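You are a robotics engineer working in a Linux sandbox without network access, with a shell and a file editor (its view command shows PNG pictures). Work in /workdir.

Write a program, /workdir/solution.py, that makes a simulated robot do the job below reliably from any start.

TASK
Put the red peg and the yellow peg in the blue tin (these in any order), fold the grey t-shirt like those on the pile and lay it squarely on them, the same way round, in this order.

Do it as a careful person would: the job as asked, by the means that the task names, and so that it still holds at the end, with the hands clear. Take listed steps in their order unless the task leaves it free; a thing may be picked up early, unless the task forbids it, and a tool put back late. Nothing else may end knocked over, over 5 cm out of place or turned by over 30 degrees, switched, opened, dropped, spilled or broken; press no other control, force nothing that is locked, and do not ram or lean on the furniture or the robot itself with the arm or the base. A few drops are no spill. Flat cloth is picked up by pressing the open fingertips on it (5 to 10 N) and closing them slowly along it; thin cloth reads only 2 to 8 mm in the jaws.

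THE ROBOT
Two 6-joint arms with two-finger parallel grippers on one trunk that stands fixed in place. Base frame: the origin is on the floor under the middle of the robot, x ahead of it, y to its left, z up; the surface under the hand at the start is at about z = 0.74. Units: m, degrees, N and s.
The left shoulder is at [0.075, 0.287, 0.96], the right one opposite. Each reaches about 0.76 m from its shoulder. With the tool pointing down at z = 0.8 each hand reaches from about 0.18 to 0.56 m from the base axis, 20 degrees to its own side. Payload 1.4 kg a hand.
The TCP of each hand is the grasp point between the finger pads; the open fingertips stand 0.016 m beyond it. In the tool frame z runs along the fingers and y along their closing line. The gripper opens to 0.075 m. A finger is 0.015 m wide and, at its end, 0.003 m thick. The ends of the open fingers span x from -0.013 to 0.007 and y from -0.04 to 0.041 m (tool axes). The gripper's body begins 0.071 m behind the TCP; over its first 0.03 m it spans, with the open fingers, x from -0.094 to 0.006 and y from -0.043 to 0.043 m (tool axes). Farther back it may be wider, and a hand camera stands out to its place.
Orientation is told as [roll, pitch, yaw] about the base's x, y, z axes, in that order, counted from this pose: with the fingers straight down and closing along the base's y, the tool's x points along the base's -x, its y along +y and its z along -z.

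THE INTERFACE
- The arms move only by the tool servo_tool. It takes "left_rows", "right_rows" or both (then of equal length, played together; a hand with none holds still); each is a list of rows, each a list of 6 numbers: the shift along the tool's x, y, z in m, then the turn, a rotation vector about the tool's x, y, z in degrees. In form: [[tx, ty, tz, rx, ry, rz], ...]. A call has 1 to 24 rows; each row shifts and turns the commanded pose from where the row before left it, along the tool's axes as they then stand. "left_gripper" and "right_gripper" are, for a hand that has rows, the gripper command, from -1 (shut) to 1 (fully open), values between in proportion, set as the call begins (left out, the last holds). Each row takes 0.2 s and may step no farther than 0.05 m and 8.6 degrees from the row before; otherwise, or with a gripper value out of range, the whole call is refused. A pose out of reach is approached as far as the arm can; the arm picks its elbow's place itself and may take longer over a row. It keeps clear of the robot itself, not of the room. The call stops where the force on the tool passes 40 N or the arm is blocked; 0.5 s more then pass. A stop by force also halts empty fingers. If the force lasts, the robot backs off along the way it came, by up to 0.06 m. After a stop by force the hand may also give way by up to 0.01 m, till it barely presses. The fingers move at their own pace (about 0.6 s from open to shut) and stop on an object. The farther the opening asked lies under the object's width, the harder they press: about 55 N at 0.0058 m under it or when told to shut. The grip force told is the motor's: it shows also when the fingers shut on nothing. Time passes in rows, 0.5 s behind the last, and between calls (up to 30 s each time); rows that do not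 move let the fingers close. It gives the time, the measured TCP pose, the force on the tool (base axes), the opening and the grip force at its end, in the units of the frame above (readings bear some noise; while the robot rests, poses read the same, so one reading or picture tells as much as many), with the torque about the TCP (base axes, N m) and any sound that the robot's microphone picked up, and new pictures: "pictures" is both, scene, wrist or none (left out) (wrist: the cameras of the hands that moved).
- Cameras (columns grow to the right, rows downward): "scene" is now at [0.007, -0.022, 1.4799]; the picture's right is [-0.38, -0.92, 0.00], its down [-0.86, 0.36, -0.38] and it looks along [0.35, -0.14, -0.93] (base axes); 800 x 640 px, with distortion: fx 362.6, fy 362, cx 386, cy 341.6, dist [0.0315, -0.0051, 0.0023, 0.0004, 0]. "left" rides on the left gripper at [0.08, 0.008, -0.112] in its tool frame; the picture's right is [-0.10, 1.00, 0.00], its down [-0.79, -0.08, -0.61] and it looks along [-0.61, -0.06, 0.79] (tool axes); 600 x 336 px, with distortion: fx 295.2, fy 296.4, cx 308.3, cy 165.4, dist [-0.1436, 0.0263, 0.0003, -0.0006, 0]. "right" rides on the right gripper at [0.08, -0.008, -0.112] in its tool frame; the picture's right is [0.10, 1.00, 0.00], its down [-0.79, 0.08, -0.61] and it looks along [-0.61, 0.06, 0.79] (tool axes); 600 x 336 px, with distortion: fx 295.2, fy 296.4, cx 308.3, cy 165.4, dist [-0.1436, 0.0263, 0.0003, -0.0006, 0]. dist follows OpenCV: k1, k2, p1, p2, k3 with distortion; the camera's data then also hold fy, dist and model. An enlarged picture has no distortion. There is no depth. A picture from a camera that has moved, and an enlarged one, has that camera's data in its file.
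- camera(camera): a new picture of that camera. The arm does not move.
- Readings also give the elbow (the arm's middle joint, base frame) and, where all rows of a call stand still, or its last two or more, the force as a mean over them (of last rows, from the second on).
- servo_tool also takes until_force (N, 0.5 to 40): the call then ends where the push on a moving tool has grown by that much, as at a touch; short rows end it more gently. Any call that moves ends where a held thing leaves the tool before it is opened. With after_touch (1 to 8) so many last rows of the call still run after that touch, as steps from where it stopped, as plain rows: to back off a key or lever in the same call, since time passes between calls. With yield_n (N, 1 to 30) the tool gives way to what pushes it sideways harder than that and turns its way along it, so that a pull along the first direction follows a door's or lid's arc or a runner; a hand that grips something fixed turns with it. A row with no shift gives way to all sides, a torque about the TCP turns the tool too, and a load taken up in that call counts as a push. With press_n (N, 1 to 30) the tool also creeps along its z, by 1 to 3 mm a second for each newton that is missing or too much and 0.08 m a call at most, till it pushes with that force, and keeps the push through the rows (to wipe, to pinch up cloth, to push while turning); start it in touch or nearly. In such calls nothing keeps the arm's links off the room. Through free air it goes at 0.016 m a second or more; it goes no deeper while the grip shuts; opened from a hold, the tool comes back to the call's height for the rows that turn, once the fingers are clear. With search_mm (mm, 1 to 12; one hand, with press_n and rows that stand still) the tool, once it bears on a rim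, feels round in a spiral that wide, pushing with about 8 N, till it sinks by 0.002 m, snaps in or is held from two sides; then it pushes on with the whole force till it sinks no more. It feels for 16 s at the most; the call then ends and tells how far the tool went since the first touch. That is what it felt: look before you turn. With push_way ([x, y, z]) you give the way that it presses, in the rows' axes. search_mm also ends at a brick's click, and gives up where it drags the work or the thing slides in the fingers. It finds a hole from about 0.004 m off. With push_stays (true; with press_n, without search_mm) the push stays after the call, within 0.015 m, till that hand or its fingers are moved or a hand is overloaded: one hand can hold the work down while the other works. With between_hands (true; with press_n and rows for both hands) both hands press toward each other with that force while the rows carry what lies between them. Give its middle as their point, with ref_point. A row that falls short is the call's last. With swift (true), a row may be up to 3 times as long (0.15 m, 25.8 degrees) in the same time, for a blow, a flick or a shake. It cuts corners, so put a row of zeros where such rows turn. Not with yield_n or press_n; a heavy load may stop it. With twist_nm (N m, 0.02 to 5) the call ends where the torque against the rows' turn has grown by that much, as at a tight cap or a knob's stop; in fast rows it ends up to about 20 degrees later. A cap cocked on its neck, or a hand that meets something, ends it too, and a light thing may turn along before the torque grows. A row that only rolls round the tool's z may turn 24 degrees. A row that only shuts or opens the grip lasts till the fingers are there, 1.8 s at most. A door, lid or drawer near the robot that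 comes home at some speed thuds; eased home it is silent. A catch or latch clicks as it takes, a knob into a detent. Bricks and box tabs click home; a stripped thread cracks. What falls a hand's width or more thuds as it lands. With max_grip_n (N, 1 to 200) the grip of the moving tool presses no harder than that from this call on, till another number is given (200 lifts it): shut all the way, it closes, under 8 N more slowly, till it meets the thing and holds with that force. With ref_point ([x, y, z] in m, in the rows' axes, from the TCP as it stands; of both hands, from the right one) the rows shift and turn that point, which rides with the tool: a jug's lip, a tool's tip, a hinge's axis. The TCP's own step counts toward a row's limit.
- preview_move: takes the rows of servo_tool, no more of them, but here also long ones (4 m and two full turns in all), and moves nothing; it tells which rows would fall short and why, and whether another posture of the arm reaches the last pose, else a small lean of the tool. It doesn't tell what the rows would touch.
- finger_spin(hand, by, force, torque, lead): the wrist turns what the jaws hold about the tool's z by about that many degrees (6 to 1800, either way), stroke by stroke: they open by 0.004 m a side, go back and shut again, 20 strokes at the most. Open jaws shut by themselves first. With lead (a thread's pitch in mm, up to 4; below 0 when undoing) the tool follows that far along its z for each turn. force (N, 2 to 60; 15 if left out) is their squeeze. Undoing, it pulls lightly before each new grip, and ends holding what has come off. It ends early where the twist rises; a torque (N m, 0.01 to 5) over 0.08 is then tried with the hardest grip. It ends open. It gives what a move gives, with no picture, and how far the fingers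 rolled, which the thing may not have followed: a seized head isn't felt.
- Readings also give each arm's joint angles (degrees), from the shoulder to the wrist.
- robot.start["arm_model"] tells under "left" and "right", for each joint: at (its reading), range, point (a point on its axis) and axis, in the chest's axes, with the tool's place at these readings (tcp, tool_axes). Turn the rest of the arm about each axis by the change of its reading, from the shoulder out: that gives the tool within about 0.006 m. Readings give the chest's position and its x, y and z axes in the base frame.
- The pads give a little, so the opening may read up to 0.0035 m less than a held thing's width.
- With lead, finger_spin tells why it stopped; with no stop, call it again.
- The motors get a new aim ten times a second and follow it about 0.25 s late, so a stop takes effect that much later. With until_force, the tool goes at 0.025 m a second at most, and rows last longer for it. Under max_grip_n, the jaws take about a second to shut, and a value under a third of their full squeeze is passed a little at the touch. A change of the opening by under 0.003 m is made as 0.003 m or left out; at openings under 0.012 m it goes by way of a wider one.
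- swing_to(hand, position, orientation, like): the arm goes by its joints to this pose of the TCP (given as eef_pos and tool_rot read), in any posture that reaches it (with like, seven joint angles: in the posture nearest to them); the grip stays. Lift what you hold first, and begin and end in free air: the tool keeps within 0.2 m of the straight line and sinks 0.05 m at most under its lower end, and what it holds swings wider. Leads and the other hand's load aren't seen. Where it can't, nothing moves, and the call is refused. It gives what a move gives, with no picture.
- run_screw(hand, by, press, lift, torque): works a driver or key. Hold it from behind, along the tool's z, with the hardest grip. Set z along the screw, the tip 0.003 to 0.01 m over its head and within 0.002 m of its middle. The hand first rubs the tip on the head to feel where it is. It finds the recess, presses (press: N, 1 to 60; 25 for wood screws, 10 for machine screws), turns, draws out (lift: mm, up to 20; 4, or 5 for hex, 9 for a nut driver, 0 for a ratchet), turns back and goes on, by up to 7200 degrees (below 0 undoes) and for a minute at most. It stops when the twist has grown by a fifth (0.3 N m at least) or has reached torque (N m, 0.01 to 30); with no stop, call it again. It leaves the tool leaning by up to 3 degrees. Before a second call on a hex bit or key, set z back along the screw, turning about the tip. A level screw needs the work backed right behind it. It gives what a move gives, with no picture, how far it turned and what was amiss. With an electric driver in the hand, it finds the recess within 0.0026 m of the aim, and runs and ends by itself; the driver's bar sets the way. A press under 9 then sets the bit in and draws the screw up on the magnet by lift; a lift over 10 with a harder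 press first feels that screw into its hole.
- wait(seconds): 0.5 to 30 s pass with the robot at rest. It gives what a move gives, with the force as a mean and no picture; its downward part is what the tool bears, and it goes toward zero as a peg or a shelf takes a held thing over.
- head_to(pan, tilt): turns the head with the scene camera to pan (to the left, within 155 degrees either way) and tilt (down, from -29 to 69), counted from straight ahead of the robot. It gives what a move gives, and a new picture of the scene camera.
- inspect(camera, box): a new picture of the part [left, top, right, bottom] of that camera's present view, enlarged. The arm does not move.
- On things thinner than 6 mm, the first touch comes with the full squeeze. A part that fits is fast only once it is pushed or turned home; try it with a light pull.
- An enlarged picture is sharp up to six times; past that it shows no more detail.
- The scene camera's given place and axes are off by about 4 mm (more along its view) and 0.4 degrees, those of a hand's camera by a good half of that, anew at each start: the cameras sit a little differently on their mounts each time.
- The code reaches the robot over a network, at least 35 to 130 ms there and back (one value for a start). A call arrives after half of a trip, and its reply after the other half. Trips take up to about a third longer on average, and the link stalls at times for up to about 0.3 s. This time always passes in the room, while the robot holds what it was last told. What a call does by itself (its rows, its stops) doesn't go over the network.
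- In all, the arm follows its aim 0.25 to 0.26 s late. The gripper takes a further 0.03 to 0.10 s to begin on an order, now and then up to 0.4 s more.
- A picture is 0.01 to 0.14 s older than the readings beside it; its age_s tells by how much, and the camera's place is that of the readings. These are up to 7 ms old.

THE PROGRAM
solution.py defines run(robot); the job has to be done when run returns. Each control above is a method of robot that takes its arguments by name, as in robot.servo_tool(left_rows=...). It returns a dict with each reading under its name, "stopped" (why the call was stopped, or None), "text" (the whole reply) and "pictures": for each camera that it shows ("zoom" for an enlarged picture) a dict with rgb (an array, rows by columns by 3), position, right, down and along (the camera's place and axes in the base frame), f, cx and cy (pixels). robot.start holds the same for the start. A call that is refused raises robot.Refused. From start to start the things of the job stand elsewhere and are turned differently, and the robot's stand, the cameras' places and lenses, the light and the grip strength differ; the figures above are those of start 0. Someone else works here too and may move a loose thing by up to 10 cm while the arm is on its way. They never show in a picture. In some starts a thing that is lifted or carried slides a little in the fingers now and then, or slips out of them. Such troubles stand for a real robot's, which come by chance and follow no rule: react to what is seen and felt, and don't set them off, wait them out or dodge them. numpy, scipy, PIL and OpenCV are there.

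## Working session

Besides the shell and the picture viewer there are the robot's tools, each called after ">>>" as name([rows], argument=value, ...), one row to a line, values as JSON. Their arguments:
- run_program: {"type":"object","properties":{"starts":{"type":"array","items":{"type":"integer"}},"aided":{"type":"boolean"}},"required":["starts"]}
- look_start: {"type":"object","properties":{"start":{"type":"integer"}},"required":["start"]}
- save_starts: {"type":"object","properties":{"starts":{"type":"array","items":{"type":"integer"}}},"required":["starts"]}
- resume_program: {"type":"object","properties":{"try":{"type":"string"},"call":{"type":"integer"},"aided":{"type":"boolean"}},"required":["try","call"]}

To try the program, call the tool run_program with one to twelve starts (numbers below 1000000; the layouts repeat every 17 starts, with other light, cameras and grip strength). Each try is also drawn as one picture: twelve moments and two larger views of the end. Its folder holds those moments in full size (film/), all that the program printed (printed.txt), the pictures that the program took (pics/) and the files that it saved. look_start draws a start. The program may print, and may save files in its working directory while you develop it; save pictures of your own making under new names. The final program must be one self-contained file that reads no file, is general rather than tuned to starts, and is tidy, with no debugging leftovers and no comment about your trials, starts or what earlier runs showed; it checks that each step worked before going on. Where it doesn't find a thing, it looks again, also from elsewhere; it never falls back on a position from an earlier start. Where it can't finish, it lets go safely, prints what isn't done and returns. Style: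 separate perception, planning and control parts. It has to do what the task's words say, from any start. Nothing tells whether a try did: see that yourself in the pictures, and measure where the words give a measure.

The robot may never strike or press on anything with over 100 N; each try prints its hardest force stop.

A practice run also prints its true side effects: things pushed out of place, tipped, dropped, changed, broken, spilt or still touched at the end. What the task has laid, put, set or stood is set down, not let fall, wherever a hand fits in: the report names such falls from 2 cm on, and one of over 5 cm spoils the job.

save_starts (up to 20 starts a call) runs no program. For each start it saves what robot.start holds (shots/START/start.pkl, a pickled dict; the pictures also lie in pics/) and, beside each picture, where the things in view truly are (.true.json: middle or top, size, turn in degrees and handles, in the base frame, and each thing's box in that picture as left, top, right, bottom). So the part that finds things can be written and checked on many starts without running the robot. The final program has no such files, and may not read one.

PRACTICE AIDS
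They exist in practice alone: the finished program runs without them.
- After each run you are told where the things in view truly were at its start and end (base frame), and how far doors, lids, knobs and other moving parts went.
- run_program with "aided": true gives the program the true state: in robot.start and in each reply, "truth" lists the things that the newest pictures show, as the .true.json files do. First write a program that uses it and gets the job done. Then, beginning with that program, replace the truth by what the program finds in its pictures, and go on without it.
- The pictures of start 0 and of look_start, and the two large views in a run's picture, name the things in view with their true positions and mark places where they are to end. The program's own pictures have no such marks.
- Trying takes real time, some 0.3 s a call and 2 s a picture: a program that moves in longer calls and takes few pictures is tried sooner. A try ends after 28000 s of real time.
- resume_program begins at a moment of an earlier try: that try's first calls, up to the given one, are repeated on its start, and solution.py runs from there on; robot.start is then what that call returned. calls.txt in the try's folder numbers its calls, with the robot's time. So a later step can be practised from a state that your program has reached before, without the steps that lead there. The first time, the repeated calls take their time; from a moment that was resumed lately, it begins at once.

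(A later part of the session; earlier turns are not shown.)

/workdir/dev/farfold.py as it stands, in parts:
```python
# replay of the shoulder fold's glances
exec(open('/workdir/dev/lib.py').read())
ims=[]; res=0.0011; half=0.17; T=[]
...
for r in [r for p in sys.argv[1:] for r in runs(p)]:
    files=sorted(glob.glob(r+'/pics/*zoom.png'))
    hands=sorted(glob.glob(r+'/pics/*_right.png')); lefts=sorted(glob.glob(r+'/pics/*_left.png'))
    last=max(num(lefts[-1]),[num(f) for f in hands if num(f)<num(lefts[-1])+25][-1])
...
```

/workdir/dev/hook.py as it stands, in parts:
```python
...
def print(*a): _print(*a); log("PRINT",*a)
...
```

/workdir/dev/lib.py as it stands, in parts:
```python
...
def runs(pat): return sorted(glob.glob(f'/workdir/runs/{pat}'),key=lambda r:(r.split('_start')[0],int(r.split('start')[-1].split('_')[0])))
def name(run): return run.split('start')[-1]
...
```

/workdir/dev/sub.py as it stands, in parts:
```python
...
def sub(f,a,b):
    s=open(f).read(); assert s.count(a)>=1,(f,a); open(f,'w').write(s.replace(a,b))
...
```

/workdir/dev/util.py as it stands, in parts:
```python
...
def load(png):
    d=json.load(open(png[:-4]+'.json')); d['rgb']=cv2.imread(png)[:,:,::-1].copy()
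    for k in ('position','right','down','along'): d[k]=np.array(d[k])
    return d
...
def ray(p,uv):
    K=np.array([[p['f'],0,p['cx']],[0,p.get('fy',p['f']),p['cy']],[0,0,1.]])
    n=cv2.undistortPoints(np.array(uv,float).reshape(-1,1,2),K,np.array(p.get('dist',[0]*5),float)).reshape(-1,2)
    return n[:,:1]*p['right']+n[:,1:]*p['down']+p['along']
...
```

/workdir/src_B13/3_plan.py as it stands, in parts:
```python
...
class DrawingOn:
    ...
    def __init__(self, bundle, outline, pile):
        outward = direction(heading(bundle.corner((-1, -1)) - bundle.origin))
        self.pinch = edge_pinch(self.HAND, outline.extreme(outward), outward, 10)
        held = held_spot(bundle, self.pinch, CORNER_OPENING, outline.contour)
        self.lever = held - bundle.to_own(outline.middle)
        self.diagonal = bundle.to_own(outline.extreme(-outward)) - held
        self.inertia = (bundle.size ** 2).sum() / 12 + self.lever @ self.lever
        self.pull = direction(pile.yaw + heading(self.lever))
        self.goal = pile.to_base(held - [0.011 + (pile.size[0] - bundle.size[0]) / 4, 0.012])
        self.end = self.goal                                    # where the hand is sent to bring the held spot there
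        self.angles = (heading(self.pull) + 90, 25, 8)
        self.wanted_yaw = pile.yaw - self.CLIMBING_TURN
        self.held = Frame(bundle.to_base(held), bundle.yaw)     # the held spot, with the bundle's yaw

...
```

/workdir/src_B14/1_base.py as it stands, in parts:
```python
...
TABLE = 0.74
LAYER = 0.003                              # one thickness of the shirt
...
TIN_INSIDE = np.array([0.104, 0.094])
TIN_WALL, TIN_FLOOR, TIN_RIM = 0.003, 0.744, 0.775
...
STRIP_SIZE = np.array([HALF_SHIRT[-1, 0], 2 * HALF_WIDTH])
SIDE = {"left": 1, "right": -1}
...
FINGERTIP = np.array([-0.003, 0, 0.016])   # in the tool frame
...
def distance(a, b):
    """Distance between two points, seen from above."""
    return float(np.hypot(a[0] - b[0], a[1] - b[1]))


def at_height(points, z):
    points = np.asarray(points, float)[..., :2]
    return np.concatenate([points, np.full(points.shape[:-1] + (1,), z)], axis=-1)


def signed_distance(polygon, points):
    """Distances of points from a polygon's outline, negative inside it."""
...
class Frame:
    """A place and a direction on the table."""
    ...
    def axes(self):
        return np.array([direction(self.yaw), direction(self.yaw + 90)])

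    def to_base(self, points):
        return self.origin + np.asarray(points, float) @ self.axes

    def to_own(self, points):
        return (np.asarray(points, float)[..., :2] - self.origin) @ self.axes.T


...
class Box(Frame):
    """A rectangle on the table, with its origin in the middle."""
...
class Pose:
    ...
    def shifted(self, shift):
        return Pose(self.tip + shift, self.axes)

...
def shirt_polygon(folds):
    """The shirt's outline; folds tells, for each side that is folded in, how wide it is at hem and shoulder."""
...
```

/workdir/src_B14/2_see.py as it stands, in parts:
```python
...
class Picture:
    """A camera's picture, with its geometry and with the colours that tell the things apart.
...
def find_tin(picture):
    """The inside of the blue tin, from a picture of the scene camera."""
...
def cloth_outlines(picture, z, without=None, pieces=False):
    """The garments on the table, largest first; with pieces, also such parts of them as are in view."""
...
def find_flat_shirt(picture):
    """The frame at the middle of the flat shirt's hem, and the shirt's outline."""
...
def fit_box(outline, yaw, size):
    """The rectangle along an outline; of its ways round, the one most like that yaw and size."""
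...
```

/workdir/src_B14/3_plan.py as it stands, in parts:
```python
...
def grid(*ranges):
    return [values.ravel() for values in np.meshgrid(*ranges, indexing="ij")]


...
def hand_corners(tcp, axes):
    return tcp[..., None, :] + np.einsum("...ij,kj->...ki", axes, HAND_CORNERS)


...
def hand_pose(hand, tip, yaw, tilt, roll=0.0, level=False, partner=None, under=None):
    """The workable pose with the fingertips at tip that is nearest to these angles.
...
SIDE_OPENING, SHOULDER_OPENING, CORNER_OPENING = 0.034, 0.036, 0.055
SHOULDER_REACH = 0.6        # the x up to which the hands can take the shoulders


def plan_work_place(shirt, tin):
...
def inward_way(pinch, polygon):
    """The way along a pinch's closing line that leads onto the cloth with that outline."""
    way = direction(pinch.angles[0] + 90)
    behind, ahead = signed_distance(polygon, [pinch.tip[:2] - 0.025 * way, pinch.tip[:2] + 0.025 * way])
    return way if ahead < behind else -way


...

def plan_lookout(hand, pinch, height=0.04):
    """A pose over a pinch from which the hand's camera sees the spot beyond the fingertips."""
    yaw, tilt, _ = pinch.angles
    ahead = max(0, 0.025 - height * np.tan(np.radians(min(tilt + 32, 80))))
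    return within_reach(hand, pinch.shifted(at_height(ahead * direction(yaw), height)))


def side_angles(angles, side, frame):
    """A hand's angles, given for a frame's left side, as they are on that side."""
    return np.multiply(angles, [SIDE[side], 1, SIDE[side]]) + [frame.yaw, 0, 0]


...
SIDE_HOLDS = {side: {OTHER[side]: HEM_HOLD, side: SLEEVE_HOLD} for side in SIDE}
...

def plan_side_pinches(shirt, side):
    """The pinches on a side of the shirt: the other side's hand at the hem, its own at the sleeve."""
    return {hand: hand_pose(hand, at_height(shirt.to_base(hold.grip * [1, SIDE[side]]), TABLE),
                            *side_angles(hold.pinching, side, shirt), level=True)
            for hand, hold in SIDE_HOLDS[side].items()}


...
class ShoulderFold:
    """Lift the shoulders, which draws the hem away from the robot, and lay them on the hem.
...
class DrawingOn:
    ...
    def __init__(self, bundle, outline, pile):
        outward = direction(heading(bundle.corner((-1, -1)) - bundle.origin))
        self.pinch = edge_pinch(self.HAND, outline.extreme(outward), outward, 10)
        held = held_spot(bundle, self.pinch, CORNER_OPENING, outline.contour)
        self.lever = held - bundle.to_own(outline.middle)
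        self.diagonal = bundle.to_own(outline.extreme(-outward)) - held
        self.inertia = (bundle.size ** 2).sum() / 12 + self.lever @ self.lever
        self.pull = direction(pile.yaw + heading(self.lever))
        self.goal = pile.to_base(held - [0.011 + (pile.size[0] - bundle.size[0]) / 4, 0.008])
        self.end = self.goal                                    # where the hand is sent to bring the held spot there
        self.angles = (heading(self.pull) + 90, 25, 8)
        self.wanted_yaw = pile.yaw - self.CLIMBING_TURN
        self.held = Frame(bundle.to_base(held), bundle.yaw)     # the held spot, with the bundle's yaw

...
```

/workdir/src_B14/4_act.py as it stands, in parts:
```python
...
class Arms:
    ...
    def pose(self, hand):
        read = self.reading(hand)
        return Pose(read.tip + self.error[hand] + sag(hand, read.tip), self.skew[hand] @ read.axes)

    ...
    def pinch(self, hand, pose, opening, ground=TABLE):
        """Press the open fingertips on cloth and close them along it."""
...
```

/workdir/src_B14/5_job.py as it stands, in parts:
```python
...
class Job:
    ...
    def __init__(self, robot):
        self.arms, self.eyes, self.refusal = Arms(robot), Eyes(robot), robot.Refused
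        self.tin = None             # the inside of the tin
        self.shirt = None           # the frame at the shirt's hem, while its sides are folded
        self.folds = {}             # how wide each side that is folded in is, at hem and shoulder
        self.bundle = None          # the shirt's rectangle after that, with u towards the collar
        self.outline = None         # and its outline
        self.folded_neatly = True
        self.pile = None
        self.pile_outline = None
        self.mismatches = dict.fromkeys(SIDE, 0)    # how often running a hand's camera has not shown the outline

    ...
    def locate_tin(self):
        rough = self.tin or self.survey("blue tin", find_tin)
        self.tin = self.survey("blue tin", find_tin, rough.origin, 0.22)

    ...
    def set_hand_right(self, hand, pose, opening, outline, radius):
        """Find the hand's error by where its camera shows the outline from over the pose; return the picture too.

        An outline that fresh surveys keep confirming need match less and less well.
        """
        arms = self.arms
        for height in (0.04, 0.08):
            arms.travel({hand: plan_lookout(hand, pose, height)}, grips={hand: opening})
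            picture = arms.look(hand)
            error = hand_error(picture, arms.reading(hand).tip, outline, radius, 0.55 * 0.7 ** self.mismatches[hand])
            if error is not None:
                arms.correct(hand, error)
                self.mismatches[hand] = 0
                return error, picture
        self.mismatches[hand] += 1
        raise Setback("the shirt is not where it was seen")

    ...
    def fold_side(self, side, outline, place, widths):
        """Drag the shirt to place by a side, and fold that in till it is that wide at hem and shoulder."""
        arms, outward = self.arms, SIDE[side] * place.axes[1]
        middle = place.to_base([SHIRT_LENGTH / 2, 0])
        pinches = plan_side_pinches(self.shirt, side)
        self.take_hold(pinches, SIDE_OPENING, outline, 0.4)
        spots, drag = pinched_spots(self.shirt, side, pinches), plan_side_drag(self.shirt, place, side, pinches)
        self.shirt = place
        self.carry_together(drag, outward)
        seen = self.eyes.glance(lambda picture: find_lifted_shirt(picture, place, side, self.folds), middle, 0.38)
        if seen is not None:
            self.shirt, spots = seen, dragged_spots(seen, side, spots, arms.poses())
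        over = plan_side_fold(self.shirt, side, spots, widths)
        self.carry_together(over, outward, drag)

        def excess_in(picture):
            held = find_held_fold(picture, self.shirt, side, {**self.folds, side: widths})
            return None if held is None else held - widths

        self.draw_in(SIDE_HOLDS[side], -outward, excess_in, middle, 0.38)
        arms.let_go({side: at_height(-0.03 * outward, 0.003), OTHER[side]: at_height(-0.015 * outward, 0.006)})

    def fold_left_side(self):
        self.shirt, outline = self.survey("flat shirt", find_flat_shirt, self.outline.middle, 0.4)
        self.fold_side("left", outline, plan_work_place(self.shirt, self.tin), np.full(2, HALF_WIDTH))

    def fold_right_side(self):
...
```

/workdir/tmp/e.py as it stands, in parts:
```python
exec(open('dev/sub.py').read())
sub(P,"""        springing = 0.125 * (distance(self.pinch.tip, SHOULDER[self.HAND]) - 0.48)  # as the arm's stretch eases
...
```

>>> resume_program(try="066_start222", call=53)

```text
start 222: the program ran to its end; ended at 110 s after 25 calls; force stops 1, the hardest at 44 N; side effects: none; picture: runs/067_start222/film.png
truly, at the start (base frame, m): red peg middle [0.329, 0.105, 0.748], turned 145.0 degrees; peg tin top [0.618, 0.217, 0.744], turned -102.0 degrees; yellow peg middle [0.476, 0.113, 0.748], turned -65.0 degrees; grey t-shirt middle [0.494, -0.13, 0.742], its own corners (two of the hem, then the upper outer ends) [[0.234, -0.312, 0.742], [0.234, 0.052, 0.743], [0.621, 0.145, 0.743], [0.621, -0.405, 0.743]], the middle of its top edge [0.718, -0.13, 0.742], 100% lying open; hessian middle [0.382, 0.384, 0.759], its own corners [[0.364, 0.493, 0.743], [0.396, 0.396, 0.743], [0.467, 0.286, 0.743], [0.279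, 0.369, 0.743]], 35% lying open; blue tin middle [0.618, 0.217, 0.757], turned -102.0 degrees; short fence middle [0.58, 0.42, 0.758], turned -90.0 degrees; short fence middle [0.63, 0.42, 0.758], turned -90.0 degrees; folded grey t-shirt middle [0.389, -0.505, 0.771], turned -81.0 degrees
truly, at the end (base frame, m): red peg middle [0.621, 0.234, 0.752], turned 173.0 degrees; peg tin top [0.622, 0.22, 0.744], turned -102.0 degrees; yellow peg middle [0.61, 0.203, 0.752], turned -14.0 degrees; grey t-shirt middle [0.484, -0.12, 0.742], its own corners (two of the hem, then the upper outer ends) [[0.22, -0.294, 0.742], [0.237, 0.058, 0.743], [0.615, 0.15, 0.742], [0.604, -0.397, 0.742]], the middle of its top edge [0.708, -0.125, 0.742], 100% lying open; hessian middle [0.382, 0.384, 0.759], its own corners [[0.364, 0.493, 0.743], [0.396, 0.396, 0.743], [0.467, 0.286, 0.743], [0.279, 0.369, 0.743]], 35% lying open; folded grey t-shirt middle [0.389, -0.505, 0.771], turned -81.0 degrees; folded grey t-shirt middle [0.403, -0.504, 0.75], turned -83.0 degrees; short fence middle [0.58, 0.42, 0.758], turned -90.0 degrees
CRASH ^^^^^^^^^^^^^^^^^^^^^^^^^^^^^^^^^^^
  File "solution.py", line 1920, in follow
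    try: return _follow(self,paths,*a,**k)
                ~~~~~~~^^^^^^^^^^^^^^^^^^^
  File "solution.py", line 1420, in follow
    done = self._play({hand: rows[hand] + [[0] * 6] * rest for hand in rows}, grips, **options)
  File "solution.py", line 1392, in _play
    raise Setback(f"a move was stopped ({stopped})")
<run_path>.Setback: a move was stopped (stopped in row 2 (left hand): the force on the tool passed its limit at 44 N (the readings are from after the stop); the commanded pose is now the measured one)
```

```bash
cd /workdir && cp tmp/solution_066.py solution.py; grep -v "^      T" runs/067_start222/log.txt | cut -c1-200 | sed -n 1,70p; python dev/ends.py '066_start*' | cut -c1-60
```

```text
  1   71.6 head_ pic:scene 
  2    0.0 inspe pic:zoom 
== 2 fold the shirt's left side in; after call 2; tin=Box([0.6223 0.2306],-12.7,[0.104 0.094]) shirt=None bundle=None pile=None
  3    0.0 camer pic:scene 
   > find_shirt: Outline(area 0.1941)
  4    0.0 inspe pic:zoom 
   > find_shirt: Outline(area 0.1941)
   > find_flat_shirt: (Frame([ 0.236  -0.1184],-0.1), Outline(area 0.1901))
   > plan_work_place: Frame([0.2251 0.0362],-3.0)
  5   77.7 servo r24 [ 0.288 -0.008  0.855] [ -3. -22.  -0.] F[-4. -2. -1.] w34.0 g0 
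  6   78.8 servo r3 [0.278 0.048 0.784] [  1. -24.  -0.] F[-1. -2.  0.] w34.0 g0 
      d r[-4. -4.  1.]
  7   79.9 wait 
  8    0.0 camer pic:right 
   > fit [3. 5. 0.] [ 0.3 -0.4 -1.6] 126 1.0 
   > depth_on_cloth: 0.009999999999999981
  9   81.2 servo r3 [0.26  0.05  0.759] [  1. -26.  -2.] F[-1. -1.  0.] w34.0 g0 
      d r[-1.  0.  4.]
 10   82.5 servo r4 [0.258 0.049 0.741] [  1. -27.  -2.] F[ 2. -3. 11.] w33.8 g0 P 
      d r[-3. -1. -2.]
 11   83.5 servo r2 [0.257 0.049 0.741] [  1. -27.  -2.] F[ 8.  0. 10.] w33.8 g0 P 
 12   84.5 servo r1 [0.253 0.048 0.741] [  0. -28.  -2.] F[-2. -4.  4.] w12.1 g1 P 
 13   90.0 servo r1 [0.253 0.048 0.741] [  0. -28.  -2.] F[ 1. -2.  7.] w3.4 g6 
 14   94.6 servo l19 [0.598 0.151 0.786] [-19.  20.  -0.] F[-1. -0.  1.] w33.7 g0 
      d l[-9.  2. -2.]
 15   95.6 wait 
 16    0.0 camer pic:left 
   > fit [ 8.  7. -1.] [-1.2  3.3  5.1] 110 1.0 
   > depth_on_cloth: 0.016999999999999987
 17   96.9 servo l3 [0.597 0.147 0.773] [-23.  24.   2.] F[-7.  2. 28.] w33.7 g0 
      d l[-2.  5. 16.]
 18   98.0 servo l2 [0.598 0.149 0.775] [-24.  24.   3.] F[-3.  0. 15.] w33.7 g0 stopped in row 2 (left hand): the force on the tool passed its limit at 44 N (the readings are from after the stop); th
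      d l[-1.  7. 20.]
Traceback (most recent call last):
  File "solution.py", line 1960, in run
    if not job.attempt(name,*step): print("GAVE UP",name); break
           ~~~~~~~~~~~^^^^^^^^^^^^
  File "solution.py", line 1881, in <lambda>
    job.attempt=lambda name,test,action:(test(),action(),True)[-1]
                                                ~~~~~~^^
  File "solution.py", line 1717, in fold_left_side
    self.fold_side("left", outline, plan_work_place(self.shirt, self.tin), np.full(2, HALF_WIDTH))
    ~~~~~~~~~~~~~~^^^^^^^^^^^^^^^^^^^^^^^^^^^^^^^^^^^^^^^^^^^^^^^^^^^^^^^^^^^^^^^^^^^^^^^^^^^^^^^^
  File "solution.py", line 1698, in fold_side
    self.take_hold(pinches, SIDE_OPENING, outline, 0.4)
    ~~~~~~~~~~~~~~^^^^^^^^^^^^^^^^^^^^^^^^^^^^^^^^^^^^^
  File "solution.py", line 1658, in take_hold
    self.pinch_edge(hand, pose, opening, outline, radius, thickness)
    ~~~~~~~~~~~~~~~^^^^^^^^^^^^^^^^^^^^^^^^^^^^^^^^^^^^^^^^^^^^^^^^^
  File "solution.py", line 1649, in pinch_edge
    arms.pinch(hand, leant(pose, inward, lean), opening)
    ~~~~~~~~~~^^^^^^^^^^^^^^^^^^^^^^^^^^^^^^^^^^^^^^^^^^
  File "solution.py", line 1476, in pinch
    self.go({hand: pose.raised(0.014)}, rest=1)
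    ~~~~~~~^^^^^^^^^^^^^^^^^^^^^^^^^^^^^^^^^^^^
  File "solution.py", line 1427, in go
    self.follow({hand: [goal] for hand, goal in goals.items()}, **options)
    ~~~~~~~~~~~^^^^^^^^^^^^^^^^^^^^^^^^^^^^^^^^^^^^^^^^^^^^^^^^^^^^^^^^^^^
  File "solution.py", line 1920, in follow
    try: return _follow(self,paths,*a,**k)
                ~~~~~~~^^^^^^^^^^^^^^^^^^^
  File "solution.py", line 1420, in follow
    done = self._play({hand: rows[hand] + [[0] * 6] * rest for hand in rows}, grips, **options)
  File "solution.py", line 1392, in _play
    raise Setback(f"a move was stopped ({stopped})")
<run_path>.Setback: a move was stopped (stopped in row 2 (left hand): the force on the tool passed its limit at 44 N (the readings are from after the stop); the commanded pose is now the measured one)

PRINT CRASH ^^^^^^^^^^^^^^^^^^^^^^^^^^^^^^^^^^^
  File "solution.py", line 1920, in follow
    try: return _follow(self,paths,*a,**k)
217 pile seen-true [ 7. -8.] -1.8 | 
218 pile seen-true [-1. -2.] -1.9 | 
219 pile seen-true [ -1. -11.] -1.9 | 
220 pile seen-true [-2.  6.] -1.0 | 
221 pile seen-true [ 4. -7.] -1.0 | 
222 pile not seen
222 pile seen-true [0. 0.] 0.0 | While trying to fold the sh
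223 pile seen-true [ 5. -6.] -2.0 | 
224 pile seen-true [2. 3.] -2.1 | 
225 pile seen-true [8. 4.] -1.2 | 
226 pile seen-true [4. 5.] -2.2 | 
247 pile seen-true [  9. -10.] -2.2 | 
248 pile seen-true [-3. -4.] -2.4 | 
```

View /workdir/tmp/a.png

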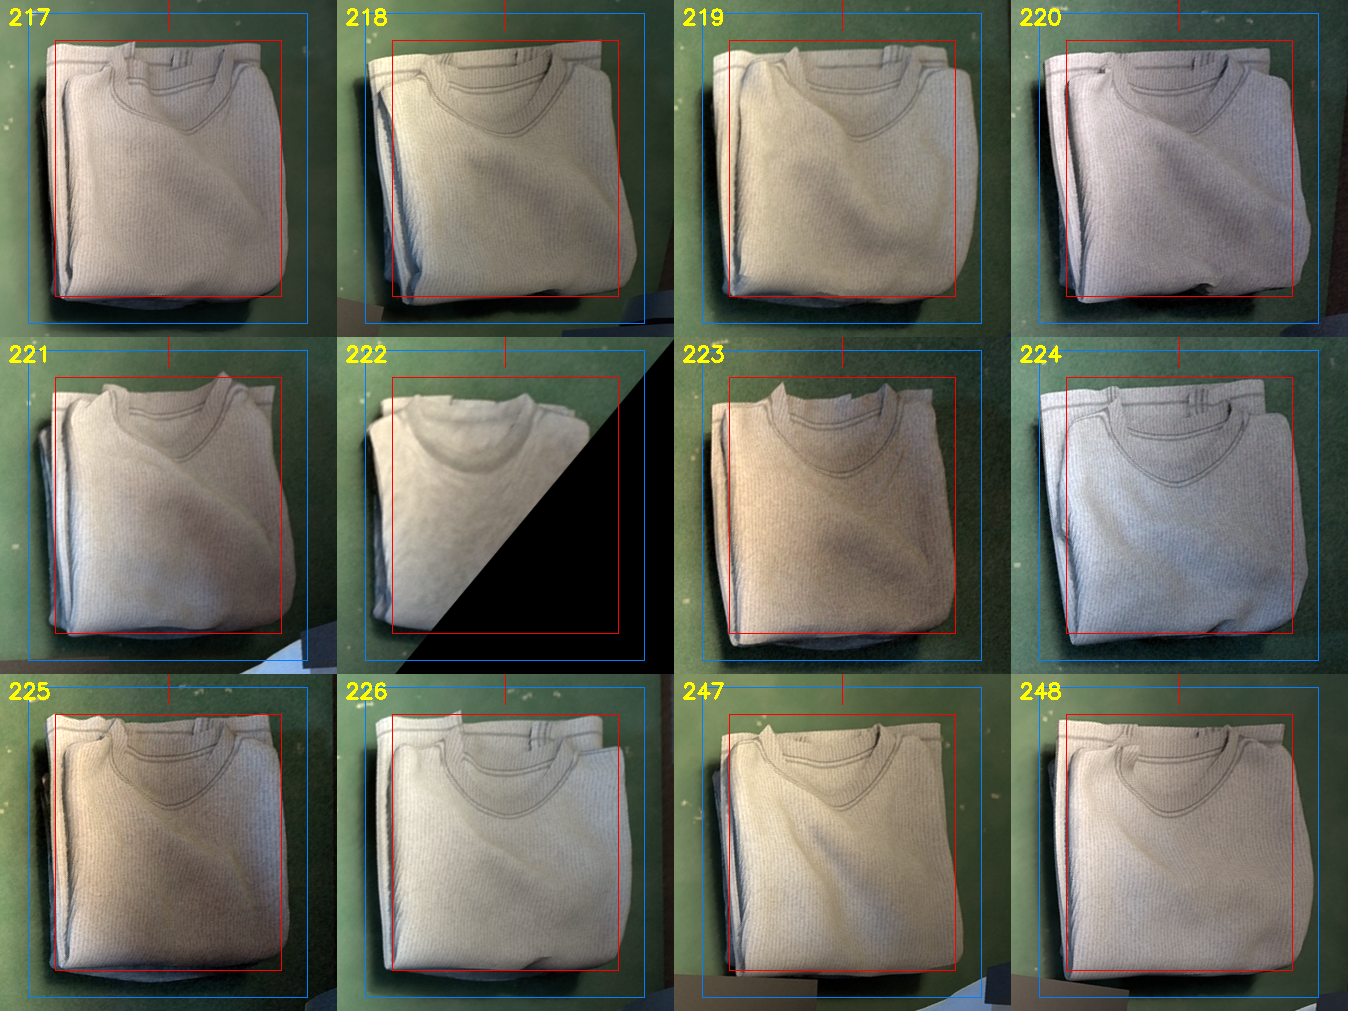

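```bash
cd /workdir && cat > dev/tinroom.py <<'EOF'
exec(open('/workdir/dev/lib.py').read())
num=lambda f:int(f.split('/')[-1][:3])
# the finger's outline, from the hand's picture
d=load('runs/066_start222/pics/083_left.png'); p=Picture(d)
R=np.array([[-0.10,1.0,0.0],[-0.79,-0.08,-0.61],[-0.61,-0.06,0.79]]); C=np.array([0.08,0.008,-0.112])
K=np.array([[d['f'],0,d['cx']],[0,d.get('fy',d['f']),d['cy']],[0,0,1]])
if len(sys.argv)==1:
  for px in ((346,120),(390,165),(440,215),(460,258),(360,235),(272,126),(235,170),(182,245),(278,235)):
    n=cv2.undistortPoints(np.float32([[px]]),K,np.array(d['dist']))[0,0]; ray=np.r_[n,1]@R
    print(px,np.round(1000*(C+ray*(0.007-C[0])/ray[0])))
def finger_points(pose,opening):
    pts=np.array([(x,s*(opening/2+0.003+0.42*(0.016-z)),z) for x in (-0.013,0.007) for s in (-1,1) for z in np.arange(0.016,-0.06,-0.004)])
    return pose.tcp+pts@pose.axes.T
def gap(tin,pts):
    h=signed_distance(Box(tin.origin,tin.yaw,TIN_INSIDE+2*TIN_WALL).polygon,pts[:,:2]); v=pts[:,2]-TIN_RIM
    return np.where((h>0)&(v>0),np.hypot(h,v),np.maximum(h,v)).min()
for r in [r for q in sys.argv[1:] for r in runs(q)]:
    files=sorted(glob.glob(r+'/pics/*zoom.png')); lefts=sorted(glob.glob(r+'/pics/*_left.png')); rights=sorted(glob.glob(r+'/pics/*_right.png'))[1:]
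    before=[f for f in files if num(f)<num(rights[0])]
    tin=next(t for t in (find_tin(Picture(load(f))) for f in before[-3::-1]) if t is not None)
    shirt,ol=find_flat_shirt(Picture(load(before[-1])))
    pin=plan_side_pinches(shirt,'left')['left']
    o=f"{name(r)} L{int(name(r))%17:2d} tin-shirt {np.round(shirt.to_own(tin.origin),3)} sleeve: fingers {1000*gap(tin,finger_points(pin,SIDE_OPENING)):4.0f} ang {np.round(pin.angles)}"
    try:
        f=[f for f in files if num(f)<num(lefts[-1])][-1]; p=Picture(load(f))
        outline=min(cloth_outlines(p,TABLE+2*LAYER),key=lambda o:distance(o.middle,[0.4,0]))
        fold=ShoulderFold(fit_box(outline,0,STRIP_SIZE),outline); pin=fold.pinches['left']
        body=pin.tcp+np.array([(x,y,-0.071) for x in np.linspace(-0.094,0.006,11) for y in (-0.043,0,0.043)])@pin.axes.T
        o+=f" | shoulder {np.round(pin.tip[:2],3)} ang {np.round(pin.angles)} fingers {1000*gap(tin,finger_points(pin,SHOULDER_OPENING)):4.0f} body {1000*gap(tin,body):4.0f} corners {1000*gap(tin,hand_corners(pin.tcp,pin.axes)):4.0f}"
    except Exception as e: o+=' | '+repr(e)[:40]
    print(o)
EOF
python dev/tinroom.py; python dev/tinroom.py '061_start*' '065_start*' '066_start*' | sort -k2,3 -V
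```

```text
(346, 120) [ 7. 20. 17.]
(390, 165) [  7.  33. -21.]
(440, 215) [  7.  44. -49.]
(460, 258) [  7.  44. -66.]
(360, 235) [  7.  17. -54.]
(272, 126) [  7. -18.  17.]
(235, 170) [  7. -30. -17.]
(182, 245) [  7. -41. -54.]
(278, 235) [  7.  -9. -52.]
214 L10 tin-shirt [0.449 0.349] sleeve: fingers   19 ang [-18.  22.   0.] | shoulder [0.589 0.051] ang [-69.  33.  -2.] fingers   66 body   73 corners   53
231 L10 tin-shirt [0.449 0.346] sleeve: fingers   15 ang [-18.  22.   0.] | shoulder [0.592 0.045] ang [-70.  35.  -2.] fingers   62 body   69 corners   43
248 L10 tin-shirt [0.448 0.354] sleeve: fingers   22 ang [-18.  22.   0.] | shoulder [0.587 0.056] ang [-67.  31.  -2.] fingers   67 body   75 corners   63
215 L11 tin-shirt [0.49  0.315] sleeve: fingers   53 ang [-18.  22.   0.] | shoulder [0.595 0.016] ang [-73.  41.  -2.] fingers   65 body   75 corners   59
232 L11 tin-shirt [0.492 0.318] sleeve: fingers   56 ang [-18.  22.   0.] | shoulder [0.592 0.01 ] ang [-70.  39.  -2.] fingers   82 body   91 corners   74
216 L12 tin-shirt [0.481 0.336] sleeve: fingers   34 ang [-18.  22.   0.] | shoulder [0.589 0.05 ] ang [-66.  33.  -2.] fingers   63 body   71 corners   59
233 L12 tin-shirt [0.481 0.337] sleeve: fingers   34 ang [-18.  22.   0.] | shoulder [0.584 0.052] ang [-67.  31.  -2.] fingers   66 body   74 corners   62
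200 L13 tin-shirt [0.464 0.317] sleeve: fingers   25 ang [-18.  22.   0.] | shoulder [0.59  0.022] ang [-70.  37.  -2.] fingers   59 body   68 corners   55
217 L13 tin-shirt [0.465 0.319] sleeve: fingers   26 ang [-18.  24.  -0.] | shoulder [0.588 0.033] ang [-69.  35.  -2.] fingers   61 body   73 corners   56
201 L14 tin-shirt [0.441 0.364] sleeve: fingers   16 ang [-18.  22.   0.] | shoulder [0.594 0.014] ang [-70.  39.  -2.] fingers   62 body   62 corners   40
218 L14 tin-shirt [0.439 0.369] sleeve: fingers   17 ang [-18.  22.   0.] | shoulder [0.59  0.029] ang [-64.  33.  -2.] fingers   53 body   59 corners   53
202 L15 tin-shirt [0.463 0.331] sleeve: fingers   20 ang [-18.  26.   0.] | shoulder [ 0.59  -0.021] ang [-65.  39.  -2.] fingers   64 body   72 corners   60
219 L15 tin-shirt [0.46  0.328] sleeve: fingers   17 ang [-18.  26.   0.] | shoulder [ 0.59  -0.026] ang [-71.  43.  -2.] fingers   54 body   59 corners   52
203 L16 tin-shirt [0.432 0.347] sleeve: fingers    7 ang [-18.  22.   0.] | shoulder [ 0.599 -0.004] ang [-69.  43.  -2.] fingers   62 body   60 corners   18
220 L16 tin-shirt [0.431 0.346] sleeve: fingers    6 ang [-18.  22.   0.] | shoulder [ 0.597 -0.018] ang [-61.  39.  -2.] fingers   70 body   70 corners   41
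204 L 0 tin-shirt [0.441 0.353] sleeve: fingers   13 ang [-18.  22.  -0.] | shoulder [0.591 0.018] ang [-65.  35.  -2.] fingers   56 body   63 corners   53
221 L 0 tin-shirt [0.44  0.352] sleeve: fingers   13 ang [-18.  22.   0.] | shoulder [0.588 0.004] ang [-70.  39.  -2.] fingers   57 body   62 corners   38
205 L 1 tin-shirt [0.382 0.346] sleeve: fingers   -5 ang [-18.  22.  -0.] | shoulder [0.594 0.05 ] ang [-69.  35.  -2.] fingers   56 body   63 corners   40
222 L 1 tin-shirt [0.386 0.349] sleeve: fingers   -3 ang [-18.  22.   0.] | shoulder [0.257 0.078] ang [13.  1. -2.] fingers  310 body  237 corners  237
206 L 2 tin-shirt [0.507 0.261] sleeve: fingers   68 ang [-18.  24.   0.] | shoulder [ 0.588 -0.005] ang [-69.  39.  -2.] fingers   82 body   94 corners   74
223 L 2 tin-shirt [0.511 0.262] sleeve: fingers   71 ang [-18.  22.  -0.] | shoulder [ 0.591 -0.023] ang [-67.  41.  -2.] fingers   84 body   94 corners   76
207 L 3 tin-shirt [0.467 0.368] sleeve: fingers   37 ang [-18.  22.   0.] | shoulder [0.592 0.061] ang [-69.  35.  -2.] fingers  121 body  122 corners   70
224 L 3 tin-shirt [0.468 0.368] sleeve: fingers   38 ang [-18.  22.  -0.] | shoulder [0.593 0.053] ang [-70.  35.  -2.] fingers  130 body  130 corners   71
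208 L 4 tin-shirt [0.435 0.35 ] sleeve: fingers    5 ang [-18.  22.  -0.] | shoulder [0.596 0.008] ang [-70.  41.  -2.] fingers   54 body   57 corners   28
225 L 4 tin-shirt [0.434 0.349] sleeve: fingers    4 ang [-18.  22.   0.] | shoulder [0.594 0.017] ang [-69.  39.  -2.] fingers   48 body   53 corners   33
209 L 5 tin-shirt [0.398 0.36 ] sleeve: fingers    4 ang [-18.  22.  -0.] | shoulder [ 0.591 -0.002] ang [-72.  41.  -2.] fingers   60 body   63 corners   22
226 L 5 tin-shirt [0.397 0.36 ] sleeve: fingers    5 ang [-18.  22.   0.] | shoulder [0.589 0.015] ang [-66.  35.  -2.] fingers   57 body   63 corners   39
210 L 6 tin-shirt [0.457 0.353] sleeve: fingers   30 ang [-17.  22.  -0.] | shoulder [ 0.595 -0.015] ang [-63.  39.  -2.] fingers   62 body   63 corners   61
227 L 6 tin-shirt [0.456 0.351] sleeve: fingers   29 ang [-18.  22.   0.] | shoulder [ 0.594 -0.027] ang [-65.  41.  -2.] fingers   66 body   66 corners   65
211 L 7 tin-shirt [0.5   0.306] sleeve: fingers   42 ang [-18.  22.   0.] | shoulder [ 0.58  -0.071] ang [-66.  45.  -2.] fingers   49 body   55 corners   44
228 L 7 tin-shirt [0.499 0.31 ] sleeve: fingers   42 ang [-18.  22.  -0.] | shoulder [ 0.593 -0.067] ang [-66.  47.  -2.] fingers   46 body   51 corners   41
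212 L 8 tin-shirt [0.51  0.286] sleeve: fingers   52 ang [-18.  34.  -0.] | shoulder [ 0.591 -0.022] ang [-68.  41.  -2.] fingers  161 body  169 corners  152
229 L 8 tin-shirt [0.511 0.285] sleeve: fingers   54 ang [-18.  34.  -0.] | shoulder [ 0.593 -0.028] ang [-66.  43.  -2.] fingers  156 body  164 corners  147
213 L 9 tin-shirt [0.475 0.304] sleeve: fingers   33 ang [-17.  22.   0.] | shoulder [ 0.58  -0.018] ang [-69.  39.  -2.] fingers   41 body   47 corners   41
230 L 9 tin-shirt [0.475 0.303] sleeve: fingers   34 ang [-18.  22.   0.] | shoulder [ 0.597 -0.044] ang [-67.  45.  -2.] fingers   50 body   52 corners   48
247 L 9 tin-shirt [0.473 0.301] sleeve: fingers   32 ang [-18.  22.  -0.] | shoulder [ 0.573 -0.079] ang [-66.  43.  -2.] fingers   77 body   77 corners   74
```

```bash
cd /workdir && cp dev/cfg_plain2.py dev/cfg.py && python - <<'EOF'
exec(open('dev/sub.py').read())
sub(P,'bundle.size[0]) / 4, 0.008])','bundle.size[0]) / 4, 0.012])')
sub(P,'''def plan_side_pinches(shirt, side):
    """The pinches on a side of the shirt: the other side's hand at the hem, its own at the sleeve."""
    return {hand: hand_pose(hand, at_height(shirt.to_base(hold.grip * [1, SIDE[side]]), TABLE),
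                            *side_angles(hold.pinching, side, shirt), level=True)
            for hand, hold in SIDE_HOLDS[side].items()}
''','''def room_beside_tin(pinch, tin):
    """How far the open fingers, which grow thicker from their ends, stay from the tin below its rim."""
    x, side, behind = grid((-0.013, 0.007), (-1, 1), (0, 0.04))
    fingers = np.c_[x, side * (SIDE_OPENING / 2 + 0.003 + 0.36 * behind), FINGERTIP[2] - behind]
    return signed_distance(tin.polygon, (pinch.tcp + fingers @ pinch.axes.T)[:, :2]).min() - TIN_WALL


def plan_side_pinches(shirt, side, tin, room):
    """The pinches on a side of the shirt: the other side's hand at the hem, its own at the sleeve.

    Each is shifted onto the cloth as far as it takes for the fingers to have that much room beside the tin.
    """
    pinches = {}
    for hand, hold in SIDE_HOLDS[side].items():
        at_edge = hand_pose(hand, at_height(shirt.to_base(hold.grip * [1, SIDE[side]]), TABLE),
                            *side_angles(hold.pinching, side, shirt), level=True)
        inward = at_height(inward_way(at_edge, shirt.to_base(shirt_polygon({}))), 0)
        for depth in np.arange(0, 0.04, 0.002):
            pinches[hand] = at_edge.shifted(depth * inward)
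            if room_beside_tin(pinches[hand], tin) > room:
                break
    return pinches
''')
sub(P,'''def plan_lookout(hand, pinch, height=0.04):''','''def plan_lookout(hand, pinch, height=LOOKOUT_HEIGHTS[0]):''')
sub(P,'''SHOULDER_REACH = 0.6        # the x up to which the hands can take the shoulders
''','''SHOULDER_REACH = 0.6        # the x up to which the hands can take the shoulders
LOOKOUT_HEIGHTS = (0.046, 0.08)     # over a pinch; the fingertips stay above the tin's rim
''')
sub(J,'for height in (0.04, 0.08):','for height in LOOKOUT_HEIGHTS:')
sub(J,'pinches = plan_side_pinches(self.shirt, side)','pinches = plan_side_pinches(self.shirt, side, self.tin, self.tin_room)')
sub(J,'''        self.tin = None             # the inside of the tin
''','''        self.tin = None             # the inside of the tin
        self.tin_room = 0.008       # kept between it and the fingers at a sleeve; it grows with each try
''')
sub(J,'''    def fold_left_side(self):
''','''    def fold_left_side(self):
        self.locate_tin()
        self.tin_room += 0.006
''')
EOF
sh dev/mk.sh final && python dev/smoke.py 7 | tail -3; grep -n "class Eyes" -A62 src/2_see.py; python - <<'EOF'
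exec(open('/workdir/dev/lib.py').read())
for L,t,yaw in ((1,(0.384,0.347),-12),(4,(0.435,0.35),-5),(5,(0.398,0.36),-7),(16,(0.432,0.347),16),(0,(0.44,0.352),-12),(14,(0.44,0.366),10),(15,(0.46,0.33),-2),('touch',(0.384,0.33),0)):
    shirt=Frame(np.array([0.2,-0.16]),0); tin=Box(shirt.to_base(t),yaw,TIN_INSIDE)
    a=plan_side_pinches(shirt,'left',tin,-1)['left']
    print(L,round(1000*room_beside_tin(a,tin)),[round(1000*distance(plan_side_pinches(shirt,'left',tin,r)['left'].tip,a.tip)) for r in (0.014,0.02,0.026)])
EOF
```

```text
smoke ok servo_tool
516:class Eyes:
517-    """Takes the scene camera's pictures, and looks again when a thing is not found."""
518-
519-    HEAD_POSES = ((-20, 62), (0, 55), (-40, 55))
520-
521-    def __init__(self, robot):
522-        self.robot = robot
523-        self.head = None
524-        self.overview = None
525-
526-    def whole(self, head=HEAD_POSES[0]):
527-        if head == self.head:
528-            reply = self.robot.camera(camera="scene")
529-        else:
530-            reply = self.robot.head_to(pan=head[0], tilt=head[1])
531-        self.head, self.overview = head, Picture(reply["pictures"]["scene"])
532-        return self.overview
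533-
534-    def close_up(self, place, radius):
535-        if self.head != self.HEAD_POSES[0]:
536-            self.whole()
537-        ring = at_height([place[:2] + radius * direction(a) for a in range(0, 360, 30)], TABLE)
538-        pixels = self.overview.project(ring)
539-        limit = np.array(self.overview.shape[::-1])
540-        low = np.clip(pixels.min(axis=0), 0, limit - 60)
541-        high = np.clip(pixels.max(axis=0), low + 60, limit)
542-        reply = self.robot.inspect(camera="scene", box=[int(x) for x in (*low, *high)])
543-        return Picture(reply["pictures"]["zoom"])
544-
545-    def glance(self, finder, place, radius):
546-        """What finder makes of a single picture, taken while the hands hold something."""
547-        return finder(self.close_up(place, radius))
548-
549-    def pictures(self, place, radius):
550-        if place is not None:
551-            yield self.close_up(place, radius)
552-        for head in self.HEAD_POSES:
553-            yield self.whole(head)
554-
555-    def find(self, name, finder, place=None, radius=0.35):
556-        """What finder makes of the first picture that shows the thing."""
557-        for picture in self.pictures(place, radius):
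558-            found = finder(picture)
559-            if found is not None:
560-                return found
561-        raise Setback(f"the {name} was not found")
562-
563-
1 -7 [22, 28, 34]
4 3 [12, 18, 24]
5 6 [8, 16, 22]
16 7 [10, 18, 28]
0 12 [4, 10, 16]
14 19 [0, 2, 10]
15 17 [0, 6, 16]
touch -28 [38, 38, 38]
```

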